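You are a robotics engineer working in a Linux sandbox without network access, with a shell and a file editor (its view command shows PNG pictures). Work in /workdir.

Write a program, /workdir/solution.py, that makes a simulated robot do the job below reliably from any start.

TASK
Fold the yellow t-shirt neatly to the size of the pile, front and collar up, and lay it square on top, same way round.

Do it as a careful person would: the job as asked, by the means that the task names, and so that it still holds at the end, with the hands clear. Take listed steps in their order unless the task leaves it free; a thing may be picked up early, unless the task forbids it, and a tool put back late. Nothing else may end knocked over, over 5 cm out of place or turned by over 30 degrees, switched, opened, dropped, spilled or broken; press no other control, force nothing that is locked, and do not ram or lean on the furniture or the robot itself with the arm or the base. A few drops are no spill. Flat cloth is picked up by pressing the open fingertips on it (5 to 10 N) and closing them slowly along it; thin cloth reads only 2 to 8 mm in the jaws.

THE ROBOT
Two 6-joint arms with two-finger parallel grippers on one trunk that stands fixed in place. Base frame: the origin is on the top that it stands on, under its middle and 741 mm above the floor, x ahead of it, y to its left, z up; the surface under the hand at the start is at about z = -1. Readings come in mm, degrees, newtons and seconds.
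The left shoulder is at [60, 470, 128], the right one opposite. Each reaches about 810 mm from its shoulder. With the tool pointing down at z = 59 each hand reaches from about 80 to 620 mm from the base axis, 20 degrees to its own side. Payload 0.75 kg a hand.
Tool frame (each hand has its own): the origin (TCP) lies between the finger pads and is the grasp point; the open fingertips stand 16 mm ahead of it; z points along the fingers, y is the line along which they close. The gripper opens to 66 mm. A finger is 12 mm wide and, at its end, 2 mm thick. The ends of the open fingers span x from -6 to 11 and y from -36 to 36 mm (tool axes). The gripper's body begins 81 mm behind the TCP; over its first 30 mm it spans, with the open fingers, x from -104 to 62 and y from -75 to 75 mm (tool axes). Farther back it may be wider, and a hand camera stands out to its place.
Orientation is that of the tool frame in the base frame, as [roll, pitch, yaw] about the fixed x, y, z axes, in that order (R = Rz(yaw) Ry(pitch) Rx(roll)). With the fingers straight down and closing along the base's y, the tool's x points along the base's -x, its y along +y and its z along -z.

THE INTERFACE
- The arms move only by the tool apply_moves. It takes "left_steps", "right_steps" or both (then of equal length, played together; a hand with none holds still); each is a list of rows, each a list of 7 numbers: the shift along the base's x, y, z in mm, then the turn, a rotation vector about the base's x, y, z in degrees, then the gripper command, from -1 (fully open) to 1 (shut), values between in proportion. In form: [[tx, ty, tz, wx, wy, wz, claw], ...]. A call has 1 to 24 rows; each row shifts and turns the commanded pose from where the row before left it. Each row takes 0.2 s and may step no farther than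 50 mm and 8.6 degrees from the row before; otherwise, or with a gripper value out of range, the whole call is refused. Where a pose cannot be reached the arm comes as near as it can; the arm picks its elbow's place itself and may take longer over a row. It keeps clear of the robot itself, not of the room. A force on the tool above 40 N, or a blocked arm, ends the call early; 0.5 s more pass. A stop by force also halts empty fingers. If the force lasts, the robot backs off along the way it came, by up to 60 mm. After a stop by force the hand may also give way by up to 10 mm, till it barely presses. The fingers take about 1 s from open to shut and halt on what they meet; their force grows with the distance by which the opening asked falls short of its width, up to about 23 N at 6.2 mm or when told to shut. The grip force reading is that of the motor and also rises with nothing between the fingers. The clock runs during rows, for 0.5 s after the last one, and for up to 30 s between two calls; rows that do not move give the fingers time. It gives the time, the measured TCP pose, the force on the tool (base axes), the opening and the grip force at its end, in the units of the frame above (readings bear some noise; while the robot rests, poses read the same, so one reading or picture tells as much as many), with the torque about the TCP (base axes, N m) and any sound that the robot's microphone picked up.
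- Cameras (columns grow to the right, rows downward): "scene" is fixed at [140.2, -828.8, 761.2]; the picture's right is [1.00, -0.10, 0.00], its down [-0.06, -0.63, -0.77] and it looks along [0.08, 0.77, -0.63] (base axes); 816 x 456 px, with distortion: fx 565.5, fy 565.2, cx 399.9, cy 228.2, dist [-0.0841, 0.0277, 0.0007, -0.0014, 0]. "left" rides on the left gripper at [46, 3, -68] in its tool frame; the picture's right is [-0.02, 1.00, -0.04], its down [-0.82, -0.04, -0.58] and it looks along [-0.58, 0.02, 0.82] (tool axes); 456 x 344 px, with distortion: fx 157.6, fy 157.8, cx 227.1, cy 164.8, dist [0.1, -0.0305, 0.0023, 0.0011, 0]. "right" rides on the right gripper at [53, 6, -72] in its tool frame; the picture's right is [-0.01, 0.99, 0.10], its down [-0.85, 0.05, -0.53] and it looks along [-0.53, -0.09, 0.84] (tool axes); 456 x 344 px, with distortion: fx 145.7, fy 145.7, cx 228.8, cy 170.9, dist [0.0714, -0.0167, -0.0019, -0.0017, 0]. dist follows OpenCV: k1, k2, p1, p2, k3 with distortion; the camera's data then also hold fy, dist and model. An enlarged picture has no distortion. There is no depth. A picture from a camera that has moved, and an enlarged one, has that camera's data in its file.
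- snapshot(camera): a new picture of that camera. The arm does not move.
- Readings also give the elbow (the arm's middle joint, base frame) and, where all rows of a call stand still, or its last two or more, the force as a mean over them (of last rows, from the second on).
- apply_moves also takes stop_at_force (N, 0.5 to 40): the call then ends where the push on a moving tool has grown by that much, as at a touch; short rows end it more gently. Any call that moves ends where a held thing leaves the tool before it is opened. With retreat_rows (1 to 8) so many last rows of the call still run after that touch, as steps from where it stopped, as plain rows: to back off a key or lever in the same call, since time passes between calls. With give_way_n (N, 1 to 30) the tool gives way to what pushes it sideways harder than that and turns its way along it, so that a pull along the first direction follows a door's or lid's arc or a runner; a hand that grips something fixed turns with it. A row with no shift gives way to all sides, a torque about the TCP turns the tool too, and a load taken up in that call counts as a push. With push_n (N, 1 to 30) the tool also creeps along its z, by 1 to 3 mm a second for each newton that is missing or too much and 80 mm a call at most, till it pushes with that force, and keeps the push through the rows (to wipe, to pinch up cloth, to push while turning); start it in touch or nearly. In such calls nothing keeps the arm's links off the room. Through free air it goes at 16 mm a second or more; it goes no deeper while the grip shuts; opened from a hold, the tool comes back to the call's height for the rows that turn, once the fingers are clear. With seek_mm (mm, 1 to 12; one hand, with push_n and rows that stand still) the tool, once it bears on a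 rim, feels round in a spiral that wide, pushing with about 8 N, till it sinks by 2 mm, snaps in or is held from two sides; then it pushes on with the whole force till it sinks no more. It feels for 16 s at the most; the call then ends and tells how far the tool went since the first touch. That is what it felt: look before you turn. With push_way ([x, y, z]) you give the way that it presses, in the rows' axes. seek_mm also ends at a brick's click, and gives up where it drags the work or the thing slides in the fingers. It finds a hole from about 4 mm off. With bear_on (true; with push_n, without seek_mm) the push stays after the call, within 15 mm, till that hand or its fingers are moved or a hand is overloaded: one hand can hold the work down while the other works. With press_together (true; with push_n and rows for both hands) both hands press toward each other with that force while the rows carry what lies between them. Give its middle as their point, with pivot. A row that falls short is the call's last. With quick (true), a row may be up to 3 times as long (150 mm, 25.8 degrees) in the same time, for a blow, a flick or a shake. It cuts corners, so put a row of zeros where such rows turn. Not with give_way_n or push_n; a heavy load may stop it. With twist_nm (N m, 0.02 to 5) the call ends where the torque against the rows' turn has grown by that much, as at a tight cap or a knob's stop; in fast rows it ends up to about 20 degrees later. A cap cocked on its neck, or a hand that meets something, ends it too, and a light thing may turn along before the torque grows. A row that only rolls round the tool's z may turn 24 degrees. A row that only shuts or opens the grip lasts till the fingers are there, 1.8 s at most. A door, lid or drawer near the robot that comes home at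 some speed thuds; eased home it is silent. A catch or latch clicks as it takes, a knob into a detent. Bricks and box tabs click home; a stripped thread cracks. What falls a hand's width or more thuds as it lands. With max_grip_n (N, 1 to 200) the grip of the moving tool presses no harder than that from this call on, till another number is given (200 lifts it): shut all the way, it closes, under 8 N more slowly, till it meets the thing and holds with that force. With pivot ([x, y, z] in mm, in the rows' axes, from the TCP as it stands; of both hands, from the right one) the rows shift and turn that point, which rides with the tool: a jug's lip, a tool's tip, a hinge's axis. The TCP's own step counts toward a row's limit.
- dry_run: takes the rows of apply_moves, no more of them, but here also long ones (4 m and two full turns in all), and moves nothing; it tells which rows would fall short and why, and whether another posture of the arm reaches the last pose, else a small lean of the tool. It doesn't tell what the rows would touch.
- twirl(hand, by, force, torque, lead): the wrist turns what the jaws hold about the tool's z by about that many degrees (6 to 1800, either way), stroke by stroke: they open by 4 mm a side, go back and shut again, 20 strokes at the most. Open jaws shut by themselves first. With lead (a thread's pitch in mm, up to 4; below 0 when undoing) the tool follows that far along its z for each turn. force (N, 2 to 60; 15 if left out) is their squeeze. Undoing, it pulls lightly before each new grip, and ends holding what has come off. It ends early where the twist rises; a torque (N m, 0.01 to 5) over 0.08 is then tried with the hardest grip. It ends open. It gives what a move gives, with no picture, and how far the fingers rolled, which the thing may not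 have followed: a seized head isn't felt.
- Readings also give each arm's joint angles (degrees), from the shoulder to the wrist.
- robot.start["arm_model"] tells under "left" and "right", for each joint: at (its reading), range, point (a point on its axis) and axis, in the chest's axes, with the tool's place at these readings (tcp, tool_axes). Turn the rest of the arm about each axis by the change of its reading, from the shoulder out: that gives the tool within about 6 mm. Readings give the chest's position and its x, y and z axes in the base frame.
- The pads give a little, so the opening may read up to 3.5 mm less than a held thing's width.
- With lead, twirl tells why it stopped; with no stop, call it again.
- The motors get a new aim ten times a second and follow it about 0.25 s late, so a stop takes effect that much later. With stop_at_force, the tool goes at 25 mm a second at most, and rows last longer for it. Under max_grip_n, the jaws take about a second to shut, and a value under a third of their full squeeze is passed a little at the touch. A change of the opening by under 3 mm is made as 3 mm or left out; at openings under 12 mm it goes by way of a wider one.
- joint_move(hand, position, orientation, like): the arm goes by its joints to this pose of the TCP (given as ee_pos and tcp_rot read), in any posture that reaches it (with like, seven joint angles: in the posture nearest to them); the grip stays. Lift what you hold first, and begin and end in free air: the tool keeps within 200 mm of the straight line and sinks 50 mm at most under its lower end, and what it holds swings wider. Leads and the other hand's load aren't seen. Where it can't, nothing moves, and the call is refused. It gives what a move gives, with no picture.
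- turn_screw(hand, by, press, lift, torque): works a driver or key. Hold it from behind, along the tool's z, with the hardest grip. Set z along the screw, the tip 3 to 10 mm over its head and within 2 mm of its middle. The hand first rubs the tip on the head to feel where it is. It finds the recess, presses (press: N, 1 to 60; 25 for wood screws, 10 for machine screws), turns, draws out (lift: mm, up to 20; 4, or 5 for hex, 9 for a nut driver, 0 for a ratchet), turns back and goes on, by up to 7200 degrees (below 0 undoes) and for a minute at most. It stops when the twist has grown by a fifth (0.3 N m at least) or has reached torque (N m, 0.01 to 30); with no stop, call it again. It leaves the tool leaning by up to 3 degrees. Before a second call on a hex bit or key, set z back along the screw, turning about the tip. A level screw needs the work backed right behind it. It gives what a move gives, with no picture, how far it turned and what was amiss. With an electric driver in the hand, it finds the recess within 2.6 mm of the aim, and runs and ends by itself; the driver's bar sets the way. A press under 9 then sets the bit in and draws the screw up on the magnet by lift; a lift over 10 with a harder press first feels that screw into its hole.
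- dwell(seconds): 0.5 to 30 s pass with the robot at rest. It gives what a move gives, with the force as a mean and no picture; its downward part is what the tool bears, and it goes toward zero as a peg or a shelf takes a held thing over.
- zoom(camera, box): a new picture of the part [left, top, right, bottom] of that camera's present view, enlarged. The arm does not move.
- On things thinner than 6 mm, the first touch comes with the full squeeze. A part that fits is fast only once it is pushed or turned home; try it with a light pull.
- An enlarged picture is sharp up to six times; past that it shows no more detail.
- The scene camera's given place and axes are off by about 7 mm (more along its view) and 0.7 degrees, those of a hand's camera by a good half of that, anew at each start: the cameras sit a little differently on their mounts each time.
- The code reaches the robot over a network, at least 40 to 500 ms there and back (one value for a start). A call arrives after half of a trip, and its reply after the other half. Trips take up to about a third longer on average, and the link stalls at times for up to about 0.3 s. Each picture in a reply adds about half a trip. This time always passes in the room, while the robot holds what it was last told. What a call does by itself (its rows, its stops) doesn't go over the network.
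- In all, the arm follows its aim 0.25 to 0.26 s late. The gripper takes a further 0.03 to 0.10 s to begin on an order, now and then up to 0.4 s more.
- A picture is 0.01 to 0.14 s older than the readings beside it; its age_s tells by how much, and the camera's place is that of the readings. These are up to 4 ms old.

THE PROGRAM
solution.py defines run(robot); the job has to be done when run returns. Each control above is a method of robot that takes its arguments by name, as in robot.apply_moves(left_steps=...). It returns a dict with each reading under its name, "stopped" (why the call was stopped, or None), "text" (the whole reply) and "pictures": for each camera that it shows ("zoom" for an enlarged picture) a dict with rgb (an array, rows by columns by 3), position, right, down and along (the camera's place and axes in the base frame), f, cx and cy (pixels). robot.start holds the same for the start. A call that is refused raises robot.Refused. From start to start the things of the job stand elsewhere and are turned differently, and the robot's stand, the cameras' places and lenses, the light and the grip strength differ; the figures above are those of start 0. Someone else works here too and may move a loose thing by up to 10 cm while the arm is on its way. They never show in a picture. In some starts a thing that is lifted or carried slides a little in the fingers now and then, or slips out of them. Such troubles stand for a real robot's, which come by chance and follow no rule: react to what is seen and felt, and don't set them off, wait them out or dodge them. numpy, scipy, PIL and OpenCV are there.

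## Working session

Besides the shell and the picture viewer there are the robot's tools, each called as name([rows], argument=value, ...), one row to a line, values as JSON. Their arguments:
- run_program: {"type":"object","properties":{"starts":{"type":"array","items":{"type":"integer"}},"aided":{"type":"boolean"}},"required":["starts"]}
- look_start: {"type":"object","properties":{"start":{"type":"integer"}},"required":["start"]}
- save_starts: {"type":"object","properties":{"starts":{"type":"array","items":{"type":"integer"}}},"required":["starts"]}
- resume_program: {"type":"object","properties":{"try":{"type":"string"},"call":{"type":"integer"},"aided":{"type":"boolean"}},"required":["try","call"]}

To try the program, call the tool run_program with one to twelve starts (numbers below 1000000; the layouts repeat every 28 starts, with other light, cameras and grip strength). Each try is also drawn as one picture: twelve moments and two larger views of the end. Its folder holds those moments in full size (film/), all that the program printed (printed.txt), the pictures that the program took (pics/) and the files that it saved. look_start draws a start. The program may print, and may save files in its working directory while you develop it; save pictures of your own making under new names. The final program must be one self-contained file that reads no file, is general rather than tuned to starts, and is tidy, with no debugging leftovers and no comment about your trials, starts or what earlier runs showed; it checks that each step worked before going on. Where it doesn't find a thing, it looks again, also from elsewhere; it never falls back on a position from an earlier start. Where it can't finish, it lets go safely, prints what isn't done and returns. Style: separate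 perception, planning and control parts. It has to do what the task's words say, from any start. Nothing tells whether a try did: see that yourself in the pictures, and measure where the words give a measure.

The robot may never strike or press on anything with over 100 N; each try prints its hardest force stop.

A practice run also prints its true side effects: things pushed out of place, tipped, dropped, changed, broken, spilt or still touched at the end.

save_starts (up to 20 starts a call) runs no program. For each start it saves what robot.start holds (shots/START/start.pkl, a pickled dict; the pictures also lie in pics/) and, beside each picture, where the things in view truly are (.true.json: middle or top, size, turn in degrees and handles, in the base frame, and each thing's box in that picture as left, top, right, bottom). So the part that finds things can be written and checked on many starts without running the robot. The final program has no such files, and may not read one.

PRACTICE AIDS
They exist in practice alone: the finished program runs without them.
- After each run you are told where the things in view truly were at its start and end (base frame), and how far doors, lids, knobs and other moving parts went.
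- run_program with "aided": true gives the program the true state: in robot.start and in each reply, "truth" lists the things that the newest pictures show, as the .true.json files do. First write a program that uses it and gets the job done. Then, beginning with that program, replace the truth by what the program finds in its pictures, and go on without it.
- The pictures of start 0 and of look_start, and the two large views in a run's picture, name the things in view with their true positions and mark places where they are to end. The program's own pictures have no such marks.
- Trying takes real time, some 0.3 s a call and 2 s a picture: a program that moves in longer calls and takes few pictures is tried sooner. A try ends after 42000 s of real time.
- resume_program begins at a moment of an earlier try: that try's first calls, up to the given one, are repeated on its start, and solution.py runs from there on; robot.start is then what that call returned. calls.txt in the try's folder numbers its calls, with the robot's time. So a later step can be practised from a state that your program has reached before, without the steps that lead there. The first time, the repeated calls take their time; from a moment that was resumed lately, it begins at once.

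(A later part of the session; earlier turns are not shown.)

```bash
cd /workdir; cat src/e_motion.py src/f_plans.py
```

```text
# ======================================================================================
# Planning: postures and paths of the arms
# ======================================================================================

# The gripper as balls: place from the fingertips in the tool's axes, and radius.
GRIPPER = np.array([[0, 15, -14, 10], [0, -15, -14, 10], [0, 24, -58, 19], [0, -24, -58, 19],
                    [0, 44, -108, 27], [0, -44, -108, 27], [42, 0, -104, 28], [-35, 0, -125, 30],
                    [-76, 0, -118, 31], [0, 0, -160, 42]], float)
FOREARM_BALLS = np.linspace(0, 1, 6)[:, None]
RADII = np.r_[GRIPPER[:, 3], [40] * len(FOREARM_BALLS)]
MAST = np.r_[[[0, 0, 15, 55]], np.linspace([-4, 0, 70, 30], [-185, 0, 620, 27], 16)]
ARM_BASES = np.array([[60, side * 470, z, 62] for side in (1, -1) for z in (30, 110)])
THING_HEIGHT, THING_RADIUS = 115, 24
MARGIN = 14


class Planner:
    """Turns wished poses of both hands (arrays ... x 2 x 6) into ones that are in reach and clear."""

    def __init__(self, room):
        self.room = room

    def joint_excess(self, hand, axes, elbow, wrist, normal):
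        """By how much the arm is past each of its limits, less a reserve."""
        upper, line, fore = elbow - SHOULDER[hand], wrist - SHOULDER[hand], unit(wrist - elbow)
        x, y, z = np.moveaxis(axes, -1, 0)
        shoulder = np.degrees(np.arctan2(dot(upper, np.cross(normal, UP)), upper[..., 2]))
        swivel = np.degrees(np.arctan2(dot(z, normal), dot(z, np.cross(normal, fore))))
        pitch = np.degrees(np.arccos(np.clip(dot(z, fore), -1, 1)))
        roll = np.degrees(np.arctan2(dot(fore, y), -dot(fore, x)))
        return 2 * np.stack([norm(line) - 591, 75 - norm(line[..., :2]), shoulder - 76, pitch - 118,
                             18 - pitch, abs(swivel) - 90, abs(roll) - 155], -1)

    def room_gaps(self, balls):
        """The gaps between an arm's balls and everything that stands still."""
        room, fixed = self.room, np.r_[MAST, ARM_BASES]
        gaps = [(norm(balls[..., None, :] - fixed[:, :3]) - fixed[:, 3]).min(-1) - RADII,
                (balls[..., 2] - room.table - RADII)[..., 4:]]
        if room.wall is not None:
            gaps.append(-room.wall.local(balls)[..., 0] - RADII)
        if room.pile is not None:
            beside, above = room.pile.gap(balls), balls[..., 2] - room.pile.top
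            gap = np.where(np.minimum(beside, above) > 0, np.hypot(beside, above),
                           np.maximum(beside, above))
            gaps.append(gap - RADII + MARGIN * (np.arange(len(RADII)) < 4))
        if room.things is not None and len(room.things):
            beside = norm(balls[..., None, :2] - room.things).min(-1)
            above = np.maximum(balls[..., 2] - room.table - THING_HEIGHT + THING_RADIUS, 0)
            gaps.append(np.hypot(beside, above) - THING_RADIUS - RADII)
        return np.concatenate(gaps, -1)

    def faults(self, poses):
        """All ways in which poses eat into the reserves; up to MARGIN is still safe."""
        faults, arms = [], []
        for k, hand in enumerate(HANDS):
            tip, axes = poses[..., k, :3], tool_axes(poses[..., k, :])
            elbow, wrist, normal = arm_links(hand, tip, axes)
            arms.append(np.concatenate([
                tip[..., None, :] + GRIPPER[:, :3] @ np.swapaxes(axes, -1, -2),
                wrist[..., None, :] + FOREARM_BALLS * (elbow - wrist)[..., None, :]], -2))
            wound = abs(poses[..., k, 5] - outward(hand, tip))[..., None]
            faults += [self.joint_excess(hand, axes, elbow, wrist, normal), 2 * (wound - 158),
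                       MARGIN - self.room_gaps(arms[k])]
        between = (norm(arms[0][..., None, :] - arms[1][..., None, :, :]) - RADII).min(-1) - RADII
        return np.maximum(np.concatenate(faults + [MARGIN + 4 - between], -1), 0)

    def settle(self, wished, moving, level=0.0, guess=None):
        """Leans and turns the moving hands as little as makes each pair of poses safe.

        level weighs the wish that both fingertips be at one height.
        """
        free = np.eye(12).reshape(12, 2, 6)[np.outer(moving, [0, 0, 0, 1, 1, 1]).ravel() > 0]

        def misses(poses):
            change = (poses - wished)[..., 3:] * [0.25, 0.25, 0.4]
            return np.concatenate([change.reshape(*poses.shape[:-2], 6), 3 * self.faults(poses),
                                   level * np.degrees(tool_axes(poses)[..., 2, 1])], -1)

        poses = wished if guess is None else guess
        each = np.arange(len(poses))
        for _ in range(40):
            miss = misses(poses)
            slopes = np.moveaxis(misses(poses + 0.05 * free[:, None]) - miss, 0, 1) / 0.05
            step = np.linalg.solve(slopes @ np.swapaxes(slopes, 1, 2), -slopes @ miss[..., None])[..., 0]
            step = np.tensordot(step / np.maximum(norm(step) / 10, 1)[:, None], free, 1)
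            tries = poses + np.multiply.outer([0, 0.05, 0.3, 1], step)
            best = tries[norm(misses(tries)).argmin(0), each]
            poses, change = best, abs(best - poses).max()
            if change < 0.02:
                break
        return poses

    def is_safe(self, poses):
        return self.faults(poses).max() < MARGIN - 3

    def track(self, start, waypoints, moving):
        """Closely spaced safe poses from a start through waypoints."""
        def fill(poses, shift, turn):
            filled = [poses[0]]
            for a, b in zip(poses, poses[1:]):
                count = max(norm((b - a)[:, :3]).max() / shift, norm((b - a)[:, 3:]).max() / turn)
                filled += list(np.linspace(a, b, int(count) + 2)[1:])
            return np.array(filled)

        settled = [start]
        for wished in np.where(moving[:, None], waypoints, start):
            radial = bearing(wished[:, :2] - SHOULDERS)
            wished[moving, 5] = np.clip(wished[:, 5], radial - 153, radial + 153)[moving]
            leaning_on = np.c_[wished[:, :3], settled[-1][:, 3:5], wished[:, 5]]
            tries = self.settle(wished, moving, guess=np.array([wished, leaning_on]))
            costs = 10 * self.faults(tries).max(-1) + norm((tries - leaning_on).reshape(2, -1))
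            settled.append(tries[costs.argmin()])
        coarse = fill(settled, 40, 15)
        track = fill([start, *self.settle(coarse[1:], moving)], 10, 2)
        if self.faults(track).max() > max(MARGIN - 3, self.faults(start).max() + 1):
            raise Setback("no safe way for the arms was found")
        return track


# ======================================================================================
# Planning: where to look, where to take the shirt and where to bring it
# ======================================================================================

# A t-shirt's usual measures, in lengths and widths of a folded one.
SHIRT_LENGTH, BODY_WIDTH, SLEEVE_SPAN = 1.92, 1.7, 2.5
LOOKS = np.array([[[300, 260, 390, 8, -15, -90], [300, -100, 380, 2, 30, 90]],
                  [[320, 380, 410, 16, -3, -90], [300, -160, 390, 9, 10, 90]]], float)
SIDEWAYS = np.array([[322.0, -10.0], [322.0, 245.0]])
NEAREST_HANG, FULL_REACH = 95, 780
ASIDE = np.array([[270, 450, 360, 16, 0, -45], [270, -450, 360, 16, 0, 45]], float)


def survey_poses(k, shift):
    """Poses high over the table that work all joints of an arm while its camera looks down."""
    side, poses = (-1, 1)[k], []
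    for x, y, z, out, across, turn in [
            (230, -470, 380, 22, 0, 90), (370, -400, 380, 8, 5, 115), (200, -320, 390, 18, 0, 0),
            (120, -260, 350, 12, 0, -55), (250, -240, 260, -12, 0, 10), (150, -120, 370, 12, 0, -50),
            (230, -60, 270, 0, -5, -10), (330, -20, 340, 30, 0, 60), (370, -170, 290, -5, 22, 105),
            (330, -120, 400, 16, 0, 35), (290, -260, 410, 14, -8, 70)]:
        place = np.array([x + shift, side * y, z - shift])
        radial = outward(HANDS[k], place)
        lean = out * heading(radial) + side * across * heading(radial + 90)
        poses.append(np.r_[place, lean, radial + side * turn])
    return poses


def pose_over_pile(k, pile, mount, turn):
    """A pose that puts a hand's camera straight above the pile."""
    radial = outward(HANDS[k], pile.frame.origin)
    yaw = radial + turn
    pose = np.r_[pile.frame.origin, pile.top + 420, 16 * heading(radial) - 4 * heading(yaw), yaw]
    pose[:3] -= tool_axes(pose) @ mount
    return pose


def bare_spot(room):
    """A place for the left hand to feel the table's height."""
    score = np.minimum(signed_distance(room.bare), 110) - 0.2 * norm(MAP - [380, 200])
    return MAP[np.unravel_index(score.argmax(), score.shape)]


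def choose_place(room):
    """Where the shirt is to lie flat: a frame at the middle of its hem, pointing to its collar."""
    length, width = room.pile.size * [SHIRT_LENGTH, 0.5]
    half = [(0, BODY_WIDTH), (0.3, BODY_WIDTH), (0.55, 0.85 * SLEEVE_SPAN), (0.8, SLEEVE_SPAN),
            (0.93, BODY_WIDTH), (1, 0.6)]
    shape = [(a * length, side * b * width) for a, b in half for side in (1, -1)]

    def cost(frame):
        points = frame.world(shape)
        plate = np.maximum(points[:, 0] - 160, 370 - abs(points[:, 1]))
        gaps = [room.pile.gap(points) - 35, norm(points) - 90, plate - 10,
                -room.wall.local(points)[:, 0] - 45]
        gaps += [norm(points[:, None] - room.things).min(1) - 70] if len(room.things) else []
        middle_line = frame.world([(0, width), (0.75 * length, -40)])
        gaps.append(690 - norm(middle_line - SHOULDER["right"][:2]))
        return ((np.minimum(np.concatenate(gaps), 0) ** 2).sum() - 2 * frame.origin[0]
                + 0.5 * frame.world((length / 2, 0))[1] + bearing(-frame.along) ** 2)

    return min((Frame(np.array([x, y], float), -heading(angle)) for x in range(480, 551, 10)
                for y in range(40, 241, 10) for angle in range(-15, 11, 5)), key=cost)


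@dataclass
class Hold:
    """A way to take the shirt: for both hands a place on its edge and the way in from there."""
    places: np.ndarray
    inward: np.ndarray
    bite: float                 # how far in from the edge the inner finger comes down
    route: object               # gives the poses that follow, from the poses of the pinch
    moving: np.ndarray
    cost: float = 0.0
    leans: np.ndarray = 0.0

    @property
    def opening(self):
        return self.bite + 8

    def pinches(self, planner):
        """The safe poses for the pinch, each with how awkward it is."""
        places, moving = self.places + (self.bite - self.opening / 2) * self.inward, self.moving
        radial = np.array([outward(hand, place) for hand, place in zip(HANDS, places)])
        yaws = radial + wrap(bearing(self.inward) + 90 - radial, 180)
        upright = np.c_[places, [planner.room.table] * 2, np.zeros((2, 2)) + self.leans]
        wished = np.array([
            np.where(moving[:, None], np.c_[upright, yaws - 180 * np.sign(yaws - radial) * flip], ASIDE)
            for flip in {tuple(moving & flip) for flip in ((0, 0), (0, 1), (1, 0), (1, 1))}])
        poses = planner.settle(wished, moving, level=1.5 * moving)
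        strain = (0.5 * norm((poses - wished)[..., 3:5]) + abs(poses - wished)[..., 5]
                  + 0.2 * abs(poses[..., 5] - radial) + 170 * abs(tool_axes(poses)[..., 2, 1]))
        costs = self.cost + strain @ moving + 5 * planner.faults(poses).max(-1)
        return [(cost, pose) for cost, pose in zip(costs, poses) if planner.is_safe(pose)]


def choose_hold(planner, holds):
    """The easiest of some holds whose route is safe all along, and the poses of its pinch."""
    options = [(cost, hold, goal) for hold in holds for cost, goal in hold.pinches(planner)]
    best, lowest = None, np.inf
    for cost, hold, goal in sorted(options, key=lambda option: option[0]):
        if cost > lowest - 10:
            break
        try:
            track = planner.track(goal, hold.route(goal), hold.moving)
        except Setback:
            continue
        off = (track[-1] - hold.route(goal)[-1])[hold.moving]
        cost += (0.4 * norm(off[:, 3:5]) + abs(off[:, 5])).sum() + 3 * planner.faults(track).max()
        if cost < lowest:
            best, lowest = (hold, goal), cost
    if best is None:
        raise Setback("the hands cannot get at the shirt there")
    return best


def holding_poses(start, stations, keep_lean=False):
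    """Poses of both hands for stations (middle, height, bearing from right to left, width)."""
    first, poses = bearing(start[0] - start[1]), []
    yaws = start[:, 5] + wrap(first - start[:, 5], 180)
    for middle, height, angle, width in stations:
        leans = keep_lean * np.outer(start[:, 3:5] @ heading(first), heading(angle))
        poses.append(np.c_[middle + np.outer([0.5, -0.5], width * heading(angle)), [height] * 2,
                           leans, yaws + wrap(angle - 90) - wrap(first - 90)])
    return poses


@dataclass
class Lay:
    """A route that lets the shirt hang from both hands and then draws it out flat behind them."""
    start: np.ndarray
    end: np.ndarray
    angle: float
    floor: float
    length: float
    widest: float

    def lift(self, taken):
        middle, across = taken[:, :2].mean(0), (taken[0] - taken[1])[:2]
        angle = 90 + wrap(bearing(across) - 90)
        return holding_poses(taken, [
            (middle + part * (self.start - middle), self.floor + rise * self.length,
             angle + part * (self.angle - angle), norm(across) - 15)
            for part, rise in ((0.1, 0.5), (0.4, 0.95), (0.7, 1), (1, 1))])

    def slope(self, taken, width):
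        return holding_poses(taken, [
            (self.start + part * (self.end - self.start), self.floor + 14 + drop * (self.length - 14),
             self.angle, width)
            for part, drop in ((0, 1), (0.25, 0.64), (0.58, 0.27), (0.82, 0.09), (1, 0))])

    def __call__(self, taken):
        return self.lift(taken) + self.slope(taken, max(self.widest, norm((taken[0] - taken[1])[:2]) - 15))


def spreading_holds(shirt, part, pair, front_up, place, room):
    """The two ways round to take a pair of corners, each with the lay that suits it.

    The shirt is to end back up with its hem away from the robot.  If the hands have it the wrong
    way round for that, they lay it sideways, from where they can take it the other way round.
    """
    length, width = room.pile.size
    for left, right in (pair, pair[::-1]):
        across = left.place - right.place
        trails_near = leftward(across) @ (shirt.centre - right.place) > 0
        wrong = {"sleeves": trails_near != front_up, "hem": trails_near == front_up}.get(part, False)
        widest = {"tips": 0, "hem": BODY_WIDTH * width - 25}.get(part, 2.25 * width)
        hang = length * (1.65 if part == "sleeves" else 2)
        if part == "sleeves" and wrong:
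            lay = Lay(*SIDEWAYS, 0, room.table, hang, widest)
        else:
            end = place.world((25 if part == "hem" else 40, 0))
            start = end + place.along * (NEAREST_HANG - end[0]) / place.along[0]
            start[1] = min(start[1], SHOULDERS[0, 1] - 170 - max(widest, norm(across) - 30) / 2)
            lay = Lay(start, end, bearing(-place.along) + 90, room.table, hang, widest)
        yield Hold(np.array([left.place, right.place]), np.array([left.inward, right.inward]),
                   24 if part == "hem" else 38, lay, BOTH, 2 * abs(wrap(bearing(across) - 110)) + 300 * wrong)


def folding_hold(places, targets, moving, height, bite):
    """A hold that turns the edge at places over onto targets without pulling at the rest."""
    way = unit(targets - places)

    def route(taken):
        travel = targets - (bite - 8) * way - taken[:, :2]
        return [np.c_[taken[:, :2] + part * travel, height + 0.9 * min(part, 1 - part) * norm(travel),
                      (1 - part) * taken[:, 3:5] - 25 * part * way, taken[:, 5]]
                for part in (0.06, 0.25, 0.45, 0.6, 0.8, 1)]

    return Hold(places, way, bite, route, moving)


def stacking_hold(shirt, parcel, room, bite=34):
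    """A hold that lifts a folded shirt by its fold and draws it onto the pile over the collar's edge."""
    pile, length = room.pile, parcel.size[0] - bite + 4
    sides = np.array([-1, 1]) * (parcel.size[1] / 2 - 30)
    places = np.array([shirt.edge_at(parcel.frame, 1, side, -1) for side in sides])

    def route(taken):
        middle, across = taken[:, :2].mean(0), (taken[0] - taken[1])[:2]
        stations = [(middle + part * length * parcel.frame.along, height, bearing(across), norm(across))
                    for part, height in ((0.3, room.table + 0.55 * length), (0.4, pile.top + length + 30))]
        for part, rise in ((-0.06, 1.15), (-0.06, 0.9), (0.15, 0.72), (0.45, 0.42), (0.75, 0.18), (1, 0.12)):
            stations.append((pile.frame.world((parcel.size[0] / 2 - part * length, 0)),
                             pile.top + rise * length, bearing(pile.frame.along) + 90, norm(across)))
        poses = np.array(holding_poses(taken, stations, keep_lean=True))
        reach = poses[..., :2] - SHOULDERS
        poses[..., :2] -= (unit(reach) * np.maximum(norm(reach) - FULL_REACH, 0)[..., None]).sum(1)[:, None]
        return poses

    # A hand that has to lean to reach the pile leans from the start, so as not to twist its corner.
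    beyond = norm(pile.frame.origin - SHOULDERS) - 620
    leans = np.outer(np.clip(0.3 * beyond, 0, 35) * [1, -1], leftward(parcel.frame.along))
    return Hold(places, np.array([parcel.frame.along] * 2), bite, route, BOTH, leans=leans)
```

```bash
cd /workdir; cat src/g_control.py src/h_job.py
```

```text
# ======================================================================================
# Control
# ======================================================================================

OPEN, AJAR, SHUT = -1.0, -0.3, 1.0
PRESS = 7.0
WIDEST_OPENING, HELD_OPENING = 66.0, 0.4


def only(k):
    return np.arange(2) == k


def raised(poses, height):
    return poses + np.array([0, 0, height, 0, 0, 0])


class Arms:
    """Moves the hands in true, calibrated coordinates.  `moving` says which of the two take part."""

    def __init__(self, robot, calibration, planner):
        self.robot, self.calibration, self.planner = robot, calibration, planner
        self.reading = robot.start
        self.claws = np.array([OPEN, OPEN])
        self.aim = self.poses()

    def poses(self):
        return np.array([pose_from(hand, *turn_joints(hand, *read_tool(self.reading, hand),
                                                      self.calibration.offsets(hand)))
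                         for hand in HANDS])

    def holding(self):
        openings = np.array([self.reading[hand + "_opening"] for hand in HANDS])
        return (self.claws == SHUT) & (openings > HELD_OPENING)

    def tension(self):
        """How hard the hands are pulled toward each other."""
        pull = np.subtract(self.reading["right_force"], self.reading["left_force"])
        return pull @ unit((self.aim[0] - self.aim[1])[:3]) / 2

    def view(self, camera):
        picture = self.robot.snapshot(camera=camera)["pictures"][camera]
        return self.calibration.correct(View(camera, picture))

    def send(self, rows, moving, **options):
        """Plays rows (n x 2 x 7)."""
        for first in range(0, len(rows), 24):
            steps = {hand + "_steps": np.array(rows)[first:first + 24, k].tolist()
                     for k, hand in enumerate(HANDS) if moving[k]}
            try:
                self.reading = self.robot.apply_moves(**steps, **options)
                trouble = self.reading["stopped"]
            except self.robot.Refused as refusal:
                trouble = refusal
            if trouble:
                self.aim = self.poses()
                raise Setback(f"a move ended early: {trouble}")

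    def rows(self, track, shift, turn):
        """Rows as long as is allowed along a track, in the motors' own coordinates."""
        places, turns = [], []
        for k, hand in enumerate(HANDS):
            tools = [turn_joints(hand, pose[:3], tool_axes(pose), -self.calibration.offsets(hand))
                     for pose in track[:, k]]
            places.append([tip - TCP_TO_TIP * axes[:, 2] for tip, axes in tools])
            turns.append([axes for _, axes in tools])
        places, turns = np.array(places), np.array(turns)

        def step(i, j):
            between = Rotation.from_matrix(turns[:, j] @ np.swapaxes(turns[:, i], 1, 2))
            row = np.c_[places[:, j] - places[:, i], between.as_rotvec(degrees=True)]
            return row, max(norm(row[:, :3]).max() / shift, norm(row[:, 3:]).max() / turn)

        rows, i = [], 0
        for j in range(1, len(track)):
            if j == len(track) - 1 or step(i, j + 1)[1] > 1:
                row, size = step(i, j)
                parts = int(size) + 1
                rows, i = rows + [np.c_[row / parts, self.claws]] * parts, j
        return rows

    def still(self):
        return np.c_[np.zeros((2, 6)), self.claws]

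    def move(self, waypoints, moving=BOTH, speed=200):
        """Goes through waypoints at up to a speed in mm/s."""
        track, quick = self.planner.track(self.aim, waypoints, moving), speed > 245
        rows = self.rows(track, speed / 5, 20 if quick else 8.4) + [self.still()] * quick
        self.aim = track[-1].copy()
        self.send(rows, moving, quick=quick)
        lag = self.poses() - self.aim
        lag[:, 5] = wrap(lag[:, 5])
        if norm(lag[moving, :3]).max() > 45:
            self.aim = self.poses()
            raise Setback("a hand did not get where it was sent")
        if quick:
            self.aim[moving] += 0.5 * lag[moving]

    def trim(self, goal, moving, tolerance=3.5):
        """Takes out what the soft joints have left over."""
        for _ in range(2):
            left_over = (goal - self.poses()) * [1, 1, 1, 0, 0, 0]
            off = moving & (norm(left_over * [1, 1, 0.6, 0, 0, 0]) > tolerance)
            if off.any():
                self.move([self.aim + 0.9 * left_over], off)

    def grip(self, claw, moving=BOTH):
        self.claws[moving] = claw
        self.send([self.still()], moving)

    def approach(self, goal, moving, opening):
        self.claws[moving] = 1 - 2 * opening / WIDEST_OPENING
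        self.move([raised(goal, 110)], moving, speed=500)
        self.move([raised(goal, 50)], moving)

    def press(self, goal, moving, claw, hover=12):
        """Comes down on a place, presses the fingertips on it and then sets the claws."""
        self.move([raised(goal, hover + 6)], moving)
        self.trim(raised(goal, hover), moving)
        rows = [self.still()] * int(3 + hover / 4)
        self.claws[moving] = claw
        self.send(rows + [self.still()], moving, push_n=PRESS, push_way=[0, 0, -1])
        self.aim[moving, 2] = self.poses()[moving, 2] - 5

    def pinch(self, goal, moving=BOTH, hover=12):
        self.press(goal, moving, SHUT, hover)
        if not self.holding()[moving].all():
            self.let_go(moving)
            raise Setback("the fingers did not catch the cloth")

    def carry(self, waypoints, moving=BOTH, speed=190):
        self.move(waypoints, moving, speed)
        if not self.holding()[moving].all():
            raise Setback("the cloth slipped out of the fingers")

    def withdraw(self, moving=BOTH):
        away = raised(self.aim, 50)
        away[:, :3] -= 40 * tool_axes(self.aim)[..., 2]
        self.move([away], moving, speed=240)

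    def let_go(self, moving=BOTH):
        self.grip(AJAR, moving)
        self.withdraw(moving)

    def smooth_off(self, outward, moving=BOTH, opening=16):
        """Opens a little and strokes the held edges flat on the way out."""
        self.grip(1 - 2 * opening / WIDEST_OPENING, moving)
        end = self.aim + np.c_[30 * outward, np.zeros((2, 4))]
        self.move([end, raised(end, 70)], moving, speed=120)


# ======================================================================================
# The job
# ======================================================================================

class Job:
    def __init__(self, robot):
        self.calibration = Calibration(robot.start)
        self.planner = Planner(Room())
        self.arms = Arms(robot, self.calibration, self.planner)

    @property
    def room(self):
        return self.planner.room

    def survey(self, shift=0):
        arms = self.arms
        arms.move([ASIDE], speed=500)
        views = [arms.view("scene")]
        for k, hand in enumerate(HANDS):
            for pose in survey_poses(k, shift):
                arms.move([[pose, pose]], only(k), speed=500)
                views.append(arms.view(hand))
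            arms.move([ASIDE], only(k), speed=500)
        points = self.calibration.fit(views)
        arms.aim = arms.poses()
        self.planner.room = map_room(views[1:], points)
        self.look_at_pile()
        self.feel_table()

    def view_of_pile(self):
        k = int(self.room.pile.frame.origin[1] < 0)
        poses, views = ASIDE.copy(), []
        self.arms.claws[:] = OPEN
        for turn in (-90, 90):
            poses[k] = pose_over_pile(k, self.room.pile, self.calibration.mounts[HANDS[k]][0], turn)
            self.arms.move([poses], speed=500)
            views.append(self.arms.view(HANDS[k]))
        return views

    def look_at_pile(self):
        for _ in range(3):
            before = self.room.pile.frame.origin
            self.room.pile = measure_pile(self.view_of_pile(), self.room)
            if norm(self.room.pile.frame.origin - before) < 20:
                return

    def feel_table(self):
        spot = bare_spot(self.room)
        goal = np.array([[*spot, -5, 0, 0, outward("left", spot)], self.arms.aim[1]])
        self.arms.approach(goal, only(0), 13)
        self.arms.press(goal, only(0), 0.6, hover=25)
        self.room.table = self.arms.poses()[0, 2]
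        self.arms.withdraw(only(0))

    def look(self):
        self.arms.claws[:] = OPEN
        views = []
        for poses in LOOKS:
            self.arms.move([poses], speed=500)
            views += [self.arms.view(hand) for hand in HANDS]
        return Shirt(views, self.room)

    def take(self, shirt, holds, thickness=3):
        """Pinches the shirt's edge in the easiest of some holds, aiming by a close look."""
        arms, (hold, goal) = self.arms, choose_hold(self.planner, holds)
        if not hold.moving.all():
            arms.move([ASIDE], ~hold.moving, speed=500)
        arms.approach(goal, hold.moving, hold.opening)
        for k in np.flatnonzero(hold.moving):
            shift = shirt.shift_seen(arms.view(HANDS[k]), goal[k, :2], self.room.table + 0.6 * thickness)
            goal[k, :2] += shift if thickness < 8 else hold.inward[k] * (shift @ hold.inward[k])
        arms.pinch(goal, hold.moving, hover=9 + thickness)
        return hold, goal

    def spread(self, shirt, holds):
        """Lifts the shirt, draws the hands apart till it is taut and lays it out."""
        arms, (hold, taken) = self.arms, self.take(shirt, holds)
        lay, slack = hold.route, []
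        arms.carry(lay.lift(taken), speed=240)
        width = norm((arms.aim[0] - arms.aim[1])[:2])
        while width < lay.widest - 5:
            width = min(width + 20, lay.widest)
            arms.carry(lay.slope(taken, width)[:1], speed=110)
            slack.append(arms.tension())
            if slack[-1] > max(min(slack) + 4, 6.5):
                width -= 10
                break
        arms.carry(lay.slope(taken, width)[1:])
        self.held, self.trail = arms.poses()[:, :2], unit(lay.start - lay.end)
        arms.smooth_off(unit(np.outer([0.4, -0.4], heading(lay.angle)) - self.trail))

    def next_corners(self, shirt, last):
        """By which part and corners to lift the shirt next, given by which it was lifted last."""
        width = BODY_WIDTH * self.room.pile.size[1]
        if last is None:
            return "tips", shirt.tips()
        if last in ("hem", "ends") and shirt.hem(width, -self.trail, 0.58):
            return "sleeves", shirt.free_ends(self.held)
        if pair := shirt.hem(width, self.trail, 0.45 if last == "sleeves" else 0.7):
            return "hem", pair
        if pair := shirt.sleeves(self.held):
            return "sleeves", pair
        return "ends", shirt.free_ends(self.held)

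    def lies_ready(self, shirt):
        length, width = self.room.pile.size * [SHIRT_LENGTH, BODY_WIDTH]
        if shirt.printed or not shirt.hem(width, -self.place.along, 0.7):
            return False
        frame, seen = shirt.axis(self.place.along)
        log('READY', seen, length, [frame.local(shirt.edge_at(frame, 1, v, 1))[0].round() for v in (-130, -92, 92, 130)], [frame.local(shirt.edge_at(frame, 0, u, s))[1].round() for u in (40, 200) for s in (-1, 1)], shirt.area)
        return seen > 0.97 * length

    def unfold(self, last=None):
        """Lifts and lays out the shirt till it lies flat on its front."""
        for _ in range(8):
            shirt = self.look()
            if last == "hem" and self.lies_ready(shirt):
                return shirt
            front_up = shirt.printed or last == "sleeves"
            last, pair = self.next_corners(shirt, last)
            log('LIFT', last)
            self.spread(shirt, spreading_holds(shirt, last, pair, front_up, self.place, self.room))
        raise Setback("the shirt did not come to lie flat")

    def fold_over(self, shirt, holds, thickness=3):
        hold, taken = self.take(shirt, holds, thickness)
        self.arms.carry(hold.route(taken), hold.moving, speed=150)
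        self.arms.trim(hold.route(taken)[-1], hold.moving)
        self.arms.smooth_off(hold.inward, hold.moving)

    def fold_sides(self, flat, steps=(("sleeve", 24), ("hem", 45))):
        """Folds both sides in, the hem a little narrower so that it stays hidden."""
        shirt, (frame, length) = flat, flat.axis(self.place.along)
        for part, less in steps:
            for side in (1, -1):
                along, across = frame.local(flat.side_grip(frame, length, part, side))
                targets = frame.world([(along, side * (self.room.pile.size[1] - less) - across)] * 2)
                places = np.array([shirt.side_grip(frame, length, part, side)] * 2)
                self.fold_over(shirt, [folding_hold(places, targets, only(k), self.room.table + 13, 24)
                                       for k in range(2)])
            shirt = self.look()
        return shirt, frame

    def fold_half(self, shirt, frame):
        """Lays the hem on the shoulders."""
        strip = fit_block(shirt.mask, 0, frame.along)
        end = strip.size[0] / 2
        hem = min(end - 20, 3 * end - 2 * self.room.pile.size[0] - 10)
        places = np.array([shirt.edge_at(strip.frame, 1, side, -1) for side in (-54, 54)])
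        targets = strip.frame.world([(hem, -54), (hem, 54)])
        log('STRIP', strip, hem)
        self.fold_over(shirt, [folding_hold(places, targets, BOTH, self.room.table + 20, 32)], thickness=8)
        return self.look(), strip.frame

    def stack(self, shirt, frame):
        parcel = fit_block(shirt.mask, 0, frame.along)
        log('PARCEL', parcel)
        hold, taken = self.take(shirt, [stacking_hold(shirt, parcel, self.room)], thickness=18)
        self.arms.carry(hold.route(taken)[:3]); self.arms.view('scene')
        self.arms.carry(hold.route(taken)[3:], speed=120)
        self.arms.trim(hold.route(taken)[-1], BOTH)
        self.arms.smooth_off(np.array([-self.room.pile.frame.along] * 2), opening=26)

    def set_down(self):
        """After a setback, draws out on the table what a hand still holds, and frees the hands."""
        arms, holding = self.arms, self.arms.holding()
        if holding.all():
            holding = only(0)
        arms.let_go(~holding)
        arms.move([ASIDE], ~holding)
        if holding.any():
            hand = HANDS[holding.argmax()]
            for along, height in ((400, 480), (300, 300), (170, 120), (30, 25)):
                spot = self.place.world((along, 0))
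                arms.move([[[*spot, self.room.table + height, 0, 0, outward(hand, spot)]] * 2], holding)
            arms.let_go(holding)
```

```bash
cd /workdir; cat dev/build.sh dev/hook.py dev/main.py dev/looks.py dev/fin.py dev/sumr.sh; ls runs* 2>/dev/null | tail -30
```

```text
cd /workdir; cat src/[a-h]_*.py dev/hook.py dev/${1:-main}.py > solution.py; python -m py_compile solution.py
# ---------------------------------------------------------------- development harness
import sys, types, pickle, time, json, os, traceback, glob, builtins
np.set_printoptions(precision=1, suppress=True, linewidth=220)
_m=types.ModuleType('sol'); sys.modules['sol']=_m
for _k,_v in list(globals().items()):
    if isinstance(_v,type) and _v.__module__==__name__: _v.__module__='sol'; setattr(_m,_k,_v)
def log(*a):
    with open('log.txt','a') as f: builtins.print(*a,file=f)
def START(): return int(os.getcwd().split('start')[1].split('_')[0].split('/')[0])
class Spy:
    def __init__(s,robot): s._r=robot; s.start=robot.start; s.Refused=robot.Refused; s.n=0; s.truth=robot.start.get('truth')
    def __getattr__(s,k):
        def f(**kw):
            s.n+=1; t=time.time()
            try: r=getattr(s._r,k)(**kw)
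            except s.Refused as e: log('  REFUSED',e); raise
            if r.get('truth'): s.truth=r['truth']
            if k=='apply_moves':
                A=s.job.arms; A.reading=r; P=A.poses(); who='/'.join(x.name for x in traceback.extract_stack()[-5:-2])
                for i,h in enumerate(HANDS):
                    if h+'_steps' in kw: log('  #%d [%.0f] t%.0f'%(s.n,time.time()-t,r['t']),who,len(kw[h+'_steps']),h[0],A.aim[i].round().astype(int),'err',(P[i]-A.aim[i])[:3],'F',r[h+'_force'],'op',r[h+'_opening'])
                ex=[l[:170] for l in r['text'].split('\n') if ':' in l and not any(l.startswith(k) for k in('t:','left_','right_','chest','left joints','right joints'))]
                if ex or r['stopped']: log('   !!',r['stopped'],ex)
            return r
        return f
def _wrap(owner,name,post):
    old=owner[name] if isinstance(owner,dict) else getattr(owner,name)
    def new(*a,**k):
        r=None
        try: r=old(*a,**k); return r
        finally: post(a,r)
    owner.__setitem__(name,new) if isinstance(owner,dict) else setattr(owner,name,new)
def instrument(robot):
    spy=Spy(robot)
    def save(kind,**d):
        d.update(state={k:v for k,v in spy.job.__dict__.items() if k!='arms'},truth=spy.truth,aim=spy.job.arms.aim,claws=spy.job.arms.claws,reading={k:v for k,v in spy.job.arms.reading.items() if k!='pictures'})
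        pickle.dump(d,open('%03d_%s.pkl'%(spy.n,kind),'wb')); log('SAVED',spy.n,kind)
    _wrap(Shirt,'__init__',lambda a,r:save('look',views=a[1]))
    _wrap(globals(),'map_room',lambda a,r:(save('survey',views=a[0],points=a[1]),log({k:v for k,v in spy.job.calibration.errors.items()})))
    _wrap(Job,'view_of_pile',lambda a,r:save('pile',views=r))
    _wrap(Shirt,'shift_seen',lambda a,r:(log('SHIFT',a[1].camera,a[2],r),pickle.dump((a[1],a[2],a[3],r,a[0].edge,spy.job.arms.poses()),open('%03d_hover_%s.pk'%(spy.n,a[1].camera),'wb'))))
    _wrap(Setback,'__init__',lambda a,r:any(x.name=='choose_hold' for x in traceback.extract_stack()) and 'safe' in a[1] or log('SETBACK',a[1:]))
    old=Job.__init__
    def init(job,rb):
        spy.job=job
        if robot.start.get('t',1)==0: return old(job,rb)
        f=[f for f in open('/workdir/dev/resume.txt').read().split() if 'start%d/'%START() in f][0]; d=pickle.load(open(f,'rb')); job.__dict__.update(d['state']); spy.n=int(os.path.basename(f)[:3])
        spy.start=d['reading']; job.arms=Arms(spy,job.calibration,job.planner); job.arms.aim=d['aim']; job.arms.claws=d['claws']
    Job.__init__=init
    return spy
def run(robot):
    job=Job(instrument(robot)); st=START()
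    job.survey(); job.place=choose_place(job.room); log(job.room.pile,job.room.table,job.room.wall,job.place)
    try:
        for _ in range(3):
            try: s=job.unfold(); break
            except Setback as e: log('RECOVER',e); job.set_down()
        else: return
        steps=[(("sleeve", 24), ("hem", 45)),(("hem", 45),("sleeve", 24)),(("sleeve", 30), ("hem", 30))][st%3]
        s,f=job.fold_half(*job.fold_sides(s,steps)); job.look_at_pile(); job.stack(s,f); job.view_of_pile(); job.arms.move([ASIDE]); job.arms.view('scene')
    except Setback as e:
        print('setback',e); log(traceback.format_exc())
from env import *
def fused(views,z):
    A=[v.from_above(z) for v in views]
    w=np.array([s*(1/(norm(MAP-v.place[:2])+150))**8 for (a,s),v in zip(A,views)])+1e-40
    return (sum(a*x[...,None] for (a,s),x in zip(A,w))/w.sum(0)[...,None]*np.any([s for a,s in A],0)[...,None]).astype(np.uint8)[:,:,::-1].copy()
def crop(im,x=(0,620),y=(-180,440),k=1):
    a=(to_cells([x[0],y[0]])*k).astype(int); b=(to_cells([x[1],y[1]])*k).astype(int)
    return im[max(a[1],0):b[1],max(a[0],0):b[0]][::-1,::-1].copy()
def mark(im,p,c,r=3): cv2.circle(im,tuple(to_cells(np.array(p[:2])).round().astype(int)),r,c,-1)
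def line(im,ps,c,closed=False): cv2.polylines(im,[(to_cells(np.array(ps))*8).round().astype(np.int32)],closed,c,1,cv2.LINE_AA,3)
def tr(d,n='yellow t-shirt'):
    t=[t for t in d['truth'] or [] if t['name']==n]; return max(t,key=lambda t:t['centre'][2]) if t else None
def rect(b): return b.frame.world(b.size/2*np.array([[1,1],[1,-1],[-1,-1],[-1,1]]))
def draw(f,extra=None,**kw):
    d=pickle.load(open(f,'rb')); room=d['state']['planner'].room
    if 'pile' in os.path.basename(f):
        im=fused(d['views'],room.pile.top); line(im,rect(room.pile),(0,0,255),True); t=tr(d,'folded yellow t-shirt'); c=room.pile.frame.origin
        if t: line(im,rect(Block(Frame(np.array(t['centre'][:2]),heading(t['yaw'])),np.array(t['size'][:2]),0)),(255,0,255),True)
        im=crop(im,c[0]+np.array([-200,200]),c[1]+np.array([-200,200]))
    else:
        im=fused(d['views'],room.table+3); t=tr(d)
        if t:
            for p in t['own_corners'][:2]: mark(im,p,(0,0,255))
            for p in t['own_corners'][2:]: mark(im,p,(255,0,255))
            mark(im,t['neck'],(255,0,0))
        if extra: extra(im,d,room)
        im=crop(im,**kw)
    cv2.putText(im,f.split('start')[1].split('_')[0],(4,14),0,0.45,(255,255,255),1); return im
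def runs(r): return sorted([x for q in r.split(',') for x in glob.glob(f'/workdir/runs/{q}'+('' if 'start' in q else '_*'))],key=lambda r:int(r.split('start')[1]))
if __name__=='__main__':
    ks=None if sys.argv[2]=='all' else [int(k) for k in sys.argv[2].split(',')]; ims=[]
    for r in runs(sys.argv[1]):
        fs=sorted(glob.glob(r+'/*_look.pkl')+(glob.glob(r+'/*_pile.pkl') if ks is None else []))
        ims+=[draw(f) for f in fs] if ks is None else [draw(fs[k]) if -len(fs)<=k<len(fs) else np.zeros((310,310,3),np.uint8) for k in ks]
    mont(ims,'/workdir/pics/m.png',int(sys.argv[3]),int(sys.argv[4]))
def jobof(d):
    j=Job.__new__(Job); j.__dict__.update(d['state']); return j
def fname(pl,i):
    per=['reach','near','shoulder','pitch+','pitch-','swivel','roll','wound']+['mast%d'%k for k in range(16)]+['table%d'%k for k in range(4,16)]+[n+str(k) for n in ['wall','pile']+['thing']*(len(pl.room.things)>0) for k in range(16)]
    return (['L'+x for x in per]+['R'+x for x in per]+['arms%d'%k for k in range(16)])[i]
def why(pl,holds):
    for h in holds:
        safe=pl.is_safe; pl.is_safe=lambda p:True; P=h.pinches(pl); pl.is_safe=safe; print(' hold',h.places.ravel().round(),round(h.cost))
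        for c,g in P:
            f=pl.faults(g); s='   %d %s pinch %d %s'%(c,g[:,3:].ravel().round(),f.max(),fname(pl,f.argmax()))
            if f.max()<11:
                try: pl.track(g,h.route(g),h.moving); s+=' OK'
                except Setback as e:
                    t=e.__traceback__.tb_next.tb_frame.f_locals['track']; F=pl.faults(t); i=F.max(1).argmax(); s+=' | track %d/%d %d %s %s'%(i,len(t),F.max(),fname(pl,F[i].argmax()),t[i].ravel().round())
            print(s)
from looks import *
def final(f):
    d=pickle.load(open(f,'rb')); room=d['state']['planner'].room; t=tr(d,'folded yellow t-shirt')
    if not d['views']: return np.zeros((200,200,3),np.uint8)
    B=Block(Frame(np.array(t['centre'][:2]),heading(t['yaw']+90)),np.array([229.,189]),0) if t else Block(room.pile.frame,np.array([229.,189]),0)
    g=B.frame.world(np.stack(np.mgrid[165:-165:-1,165:-165:-1],-1)); im=0
    for v in d['views'][:2]:
        l=(np.dstack([g,np.full(g.shape[:2],room.pile.top+15)])-v.place)@v.axes; px=(v.centre+v.focal*v.distort(l[...,:2]/l[...,2:])).astype(np.float32)
        im=im+cv2.remap(v.rgb,px,None,cv2.INTER_CUBIC)/2.
    im=im.astype(np.uint8)[:,:,::-1].copy()
    for m,c in ((0,(255,0,255)),(25,(0,0,255))): cv2.rectangle(im,(165-94-m,165-114-m),(165+94+m,165+114+m),c,1)
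    s=tr(d)
    if s:
        for p,c in zip(s['own_corners']+[s['neck']],[(0,0,255)]*2+[(255,0,255)]*2+[(255,0,0)]): cv2.circle(im,tuple((165-B.frame.local(np.array(p))[::-1]).astype(int)),3,c,-1)
    cv2.putText(im,f.split('start')[1].split('_')[0],(4,14),0,0.5,(255,255,255),1); return im
if __name__=='__main__':
    ims=[]
    for r in runs(sys.argv[1]):
        ps=sorted(glob.glob(r+'/*pile.pkl')); fs=sorted(glob.glob(r+'/*look.pkl'))
        if not fs or not ps or ps[-1]<fs[-1]: continue
        ims+=[draw(f,x=(30,400),y=(-70,300)) for f in fs[len(fs)-int(sys.argv[2]):]]+[final(ps[-1])]
    mont(ims,'/workdir/pics/m.png',int(sys.argv[3]),int(sys.argv[4]))
for r in $(ls -d ../runs/$1_start* | sort -V); do echo "== $(basename $r): $(grep -E '^(LIFT|SETBACK|RECOVER)' $r/log.txt | sed -E 's/LIFT //; s/SETBACK .{2}/!/; s/a move ended early: stopped in row//; s/; the commanded.*//; s/RECOVER.*//' | tr '\n' ' ')"; done
012_start8
013_start8
014_start8
015_start0
015_start1
015_start10
015_start12
015_start2
015_start22
015_start3
015_start4
015_start5
015_start6
015_start7
015_start9
016_start1
017_start1
018_start1
019_start0
019_start11
019_start13
019_start14
019_start16
019_start17
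019_start2
019_start21
019_start24
019_start3
019_start4
019_start7
```

```bash
cd /workdir; cat dev/env.py dev/x1.py dev/t_plan.py dev/t_fold.py dev/hov.py; grep -h "robot's body" runs/019*/log.txt | cut -c1-400 | head; cat runs/019_start0/printed.txt | head -30; ls runs/019_start0
```

```text
import glob,sys
sys.path.insert(0,'/workdir/dev')
from mont import mont
exec(compile(''.join(open(f).read() for f in sorted(glob.glob('/workdir/src/[a-h]_*.py'))+['/workdir/dev/hook.py']),'/workdir/solution.py','exec'))
def run(robot):
    job=Job(instrument(robot)); A=job.arms; place=job.place; L,W=job.room.pile.size
    s=job.look()
    F,length=job.axis=s.axis(place.along); log(F,length,L,W)
    def spot(s,side,what):
        u,v=F.local(s.edge).T
        if what=='sleeve': p=F.local(s.extreme(np.array([0.45,side])@F.axes,u>length/2))-[16,0]
        else: p=F.local(s.extreme(np.array([-1,side])@F.axes,u<length/2))+[15,0]
        p[1]=side*(side*v[abs(u-p[0])<4]).max(); return p
    s0=s
    for what in ('hem','sleeve'):
        for side in (1,-1):
            p=spot(s,side,what); q=spot(s0,side,what); q[1]=side*(W-10)-q[1]; log(side,what,p,q)
            job.fold_over(s,F.world([p,p]),F.world([q,q]),[only(0),only(1)],4)
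        s=job.look()
    F,length=s.axis(F.along); log(F,length); v=F.local(s.edge)[:,1]
    P=np.array([s.extreme(-F.along,abs(v-x)<4) for x in(-60,60)]); ut=min(2*(length-L-4)-10,length-30)
    job.fold_over(s,P,F.world([(ut,-60),(ut,60)]),[BOTH],8,bite=32); s=job.look()
    parcel=fit_block(s.mask,20,F.along); log(parcel)
    old=A.carry
    def c(*a,**k): old(*a,**k); A.view('scene')
    A.carry=c
    job.stack(s,parcel); job.view_of_pile(); A.move([ASIDE]); A.view('scene')
# plans the next lift for saved looks, without the robot
from looks import *
def jobof(d):
    j=Job.__new__(Job); j.__dict__.update(d['state']); return j
if __name__=='__main__':
  for r in runs('015'):
    last=None; fs=sorted(glob.glob(r+'/*look.pkl'))
    for f in fs:
        d=pickle.load(open(f,'rb')); j=jobof(d); s=Shirt(d['views'],j.room)
        if last: j.trail=heading(-90) if abs(j.held[0,1]-j.held[1,1])<50 else j.place.along
        if last and j.trail[1]<-.9: last='sleeves'
        fu=s.printed or last=='sleeves'; last,pair=j.next_corners(s,last); t=time.time()
        try: h,g=choose_hold(j.planner,spreading_holds(s,last,pair,fu,j.place,j.room)); print(f[-20:-9],last,h.route.angle.__round__(),round(h.cost),g[:,3:].round().ravel(),round(time.time()-t,1))
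        except Setback: print(f[-20:-9],last,'FAIL',[c.place for c in pair])
from looks import *
d=pickle.load(open('/workdir/runs/018_start1/196_look.pkl','rb')); j=jobof(d); s=Shirt(d['views'],j.room)
for sh in ((0,0),(-20,70)):
    strip=fit_block(s.mask,0,heading(180)); places=np.array([s.edge_at(strip.frame,1,side,-1) for side in(-54,54)])+sh; print(strip)
    h=folding_hold(places,strip.frame.world([(195,-54),(195,54)])+sh,BOTH,16,32); why(j.planner,[h]); g=choose_hold(j.planner,[h])[1]; print(g,j.planner.track(g,h.route(g),BOTH)[-1])
d=pickle.load(open('/workdir/runs/018_start1/213_look.pkl','rb')); j=jobof(d); sh=Shirt(d['views'],j.room); parcel=Block(Frame(np.array([245.,72]),heading(180)),np.array([225.,184]),20)
for s in range(28):
    T=[]
    for f in glob.glob(f'/workdir/shots/{s}/pics/*.true.json'): T+=json.load(open(f))['things']
    p=max([t for t in T if t['name'].startswith('folded')],key=lambda t:t['centre'][2])
    room=Room(wall=j.room.wall,things=np.zeros((0,2)),table=p['centre'][2]-50,pile=Block(Frame(np.array(p['centre'][:2]),heading(p['yaw']+90)),np.array([221.,187]),p['centre'][2]+5)); pl=Planner(room)
    h=stacking_hold(sh,parcel,room)
    try: g=choose_hold(pl,[h])[1]
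    except Setback: print(s,'FAIL'); why(pl,[h]); continue
    q=pl.track(g,h.route(g),BOTH); print(s,pl.faults(q).max().round(),g[:,3:].ravel().round(),(q[-1]-h.route(g)[-1])[:,3:].ravel().round())
from looks import *
def proj(v,p):
    l=(p-v.place)@v.axes; return v.centre+v.focal*v.distort(l[...,:2]/l[...,2:])
def hov(f):
    v,p,h,r,edge,P=pickle.load(open(f,'rb')); k=HANDS.index(v.camera); im=cv2.resize(v.rgb[:,:,::-1],None,fx=3,fy=3,interpolation=cv2.INTER_CUBIC)
    px=lambda q:tuple((proj(v,q)*3+1).astype(int))
    for e in edge[norm(edge-p)<55]:
        cv2.circle(im,px(np.r_[e,h]),1,(255,0,0),-1)
        if r is not None: cv2.circle(im,px(np.r_[e+r,h]),1,(0,0,255),-1)
    for w in (-16,0,16): cv2.circle(im,px(P[k,:3]+w*tool_axes(P[k])[:,1]),3,(0,255,0),-1)
    return im[300:850,380:1000].copy()
if __name__=='__main__':
    ims=[]
    for r in runs(sys.argv[1]): ims+=[hov(f) for f in sorted(glob.glob(r+'/*.pk'))]
    mont(ims,'/workdir/pics/h.png',int(sys.argv[2]),int(sys.argv[3]))
   !! None ["right hand out of reach, approached as far as the arm can: row 1 (row 1: the arm would meet the robot's body; short by 4.0 mm and 2.0 degrees)"]
   !! None ["left hand out of reach, approached as far as the arm can: row 1 (row 1: the arm would meet the robot's body; short by 80.0 mm and 7.0 degrees)"]
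   !! None ["left hand out of reach, approached as far as the arm can: row 2 (row 2: the arm would meet the robot's body; short by 20.0 mm and 2.0 degrees)"]
   !! None ["left hand out of reach, approached as far as the arm can: row 1 (row 1: the arm would meet the robot's body; short by 8.0 mm and 0.0 degrees)"]
   !! None ["left hand out of reach, approached as far as the arm can: row 1 (row 1: the arm would meet the robot's body; short by 17.0 mm and 0.0 degrees)"]
   !! None ["left hand out of reach, approached as far as the arm can: row 1 (row 1: the arm would meet the robot's body; short by 16.0 mm and 0.0 degrees)"]
setback a hand did not get where it was sent
048_survey.pkl
052_pile.pkl
064_look.pkl
067_hover_left.pk
068_hover_right.pk
082_look.pkl
085_hover_left.pk
086_hover_right.pk
104_look.pkl
107_hover_left.pk
108_hover_right.pk
122_look.pkl
126_hover_right.pk
137_hover_left.pk
150_look.pkl
154_hover_left.pk
166_hover_left.pk
179_look.pkl
182_hover_left.pk
183_hover_right.pk
calls.txt
film
film.png
log.txt
pics
printed.txt
solution.py
```

```bash
cd /workdir; grep -l dry_run dev/*.py; for s in 0 2 14 17; do echo == $s; grep -B4 -A3 "robot's body" runs/019_start$s/log.txt | cut -c1-330 | head -24; done
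```

```text
== 0
  #190 [16] t278 fold_over/smooth_off/grip 1 l [130 167  17  14 -24 -61] err [ 2.6 -0.8  0.7] F [0.6, -1.3, 2.4] op 16.3
  #190 [16] t278 fold_over/smooth_off/grip 1 r [135  58  20  22  21  82] err [ 5.8 -0.9 -3.6] F [0.7, -0.5, 1.8] op 16.0
  #191 [20] t280 fold_over/smooth_off/move 5 l [100 166  87  14 -26 -61] err [ 18.9   0.2 -71.9] F [1.0, -4.2, 0.0] op 16.3
  #191 [20] t280 fold_over/smooth_off/move 5 r [105  57  90  19  21  81] err [ 26.8  -3.4 -79.4] F [1.2, -0.3, 3.5] op 15.3
   !! None ["right hand out of reach, approached as far as the arm can: row 1 (row 1: the arm would meet the robot's body; short by 4.0 mm and 2.0 degrees)"]
SETBACK ('a hand did not get where it was sent',)
Traceback (most recent call last):
  File "solution.py", line 1347, in run
== 2
  #212 [1] t375 take/approach/move 3 l [176 356 104   0   0   3] err [-2.2  1.9  4.9] F [1.9, -3.0, 1.4] op 32.3
  #213 [1] t377 take/approach/move 2 l [176 356  44   0   0   3] err [-0.4  0.1  6.5] F [0.1, 0.6, 1.3] op 32.3
SHIFT left [175.8 356.3] [2 2]
  #215 [1] t379 pinch/press/move 1 l [178 358  12   0   0   3] err [-2.3 -1.3 13.6] F [-1.0, -0.8, 1.2] op 32.3
   !! None ["left hand out of reach, approached as far as the arm can: row 1 (row 1: the arm would meet the robot's body; short by 8.0 mm and 0.0 degrees)"]
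  #216 [1] t380 press/trim/move 1 l [180 359  -5   0   0   3] err [-4.4 -2.5 30.2] F [-0.1, -0.6, 1.4] op 32.3
   !! None ["left hand out of reach, approached as far as the arm can: row 1 (row 1: the arm would meet the robot's body; short by 17.0 mm and 0.0 degrees)"]
  #217 [1] t381 press/trim/move 1 l [182 361 -22   0   0   3] err [-6.4 -3.8 47. ] F [0.3, -0.2, 1.9] op 32.3
   !! None ["left hand out of reach, approached as far as the arm can: row 1 (row 1: the arm would meet the robot's body; short by 16.0 mm and 0.0 degrees)"]
SETBACK ('a hand did not get where it was sent',)
Traceback (most recent call last):
  File "solution.py", line 1347, in run
== 14
  #293 [11] t416 stack/smooth_off/move 5 l [  9 -87 166  -3 -13 -97] err [  2.7   2.4 -17. ] F [0.5, 1.3, -1.1] op 26.4
  #293 [11] t416 stack/smooth_off/move 5 r [  -7 -238  148    3   22   83] err [ 0.1 -3.2 -4. ] F [-1.0, -0.6, -1.4] op 26.1
  #294 [1] t417 new/view_of_pile/move 8 l [270 450 360  16   0 -45] err [-254.9 -521.2 -202.8] F [-0.4, -7.2, 1.1] op 65.9
  #294 [1] t417 new/view_of_pile/move 8 r [ 160 -167  392   -1   16  -10] err [-142.   -62.4 -208.4] F [0.4, -1.3, -0.7] op 65.9
   !! None ["left hand out of reach, approached as far as the arm can: row 1 (row 1: the arm would meet the robot's body; short by 80.0 mm and 7.0 degrees)"]
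SETBACK ('a hand did not get where it was sent',)
SAVED 294 pile
Traceback (most recent call last):
== 17
  #213 [107] t285 stack/smooth_off/grip 1 l [  18 -182   75    2  -39  -64] err [ 9.9 -1.8  3.3] F [0.6, -1.7, 4.7] op 25.6
  #213 [107] t285 stack/smooth_off/grip 1 r [  88 -292   73   -3    8  116] err [2.9 1.1 6.2] F [-0.3, -0.3, -0.1] op 26.4
  #214 [15] t286 stack/smooth_off/move 5 l [  -9 -195  145   -1  -39  -64] err [ 27.9   6.  -67.1] F [3.2, 7.1, 5.9] op 26.0
  #214 [15] t286 stack/smooth_off/move 5 r [  61 -305  143   -3    8  116] err [  2.2  -3.9 -52.7] F [1.0, 0.1, -1.7] op 26.4
   !! None ["left hand out of reach, approached as far as the arm can: row 2 (row 2: the arm would meet the robot's body; short by 20.0 mm and 2.0 degrees)"]
SETBACK ('a hand did not get where it was sent',)
Traceback (most recent call last):
  File "solution.py", line 1347, in run
```

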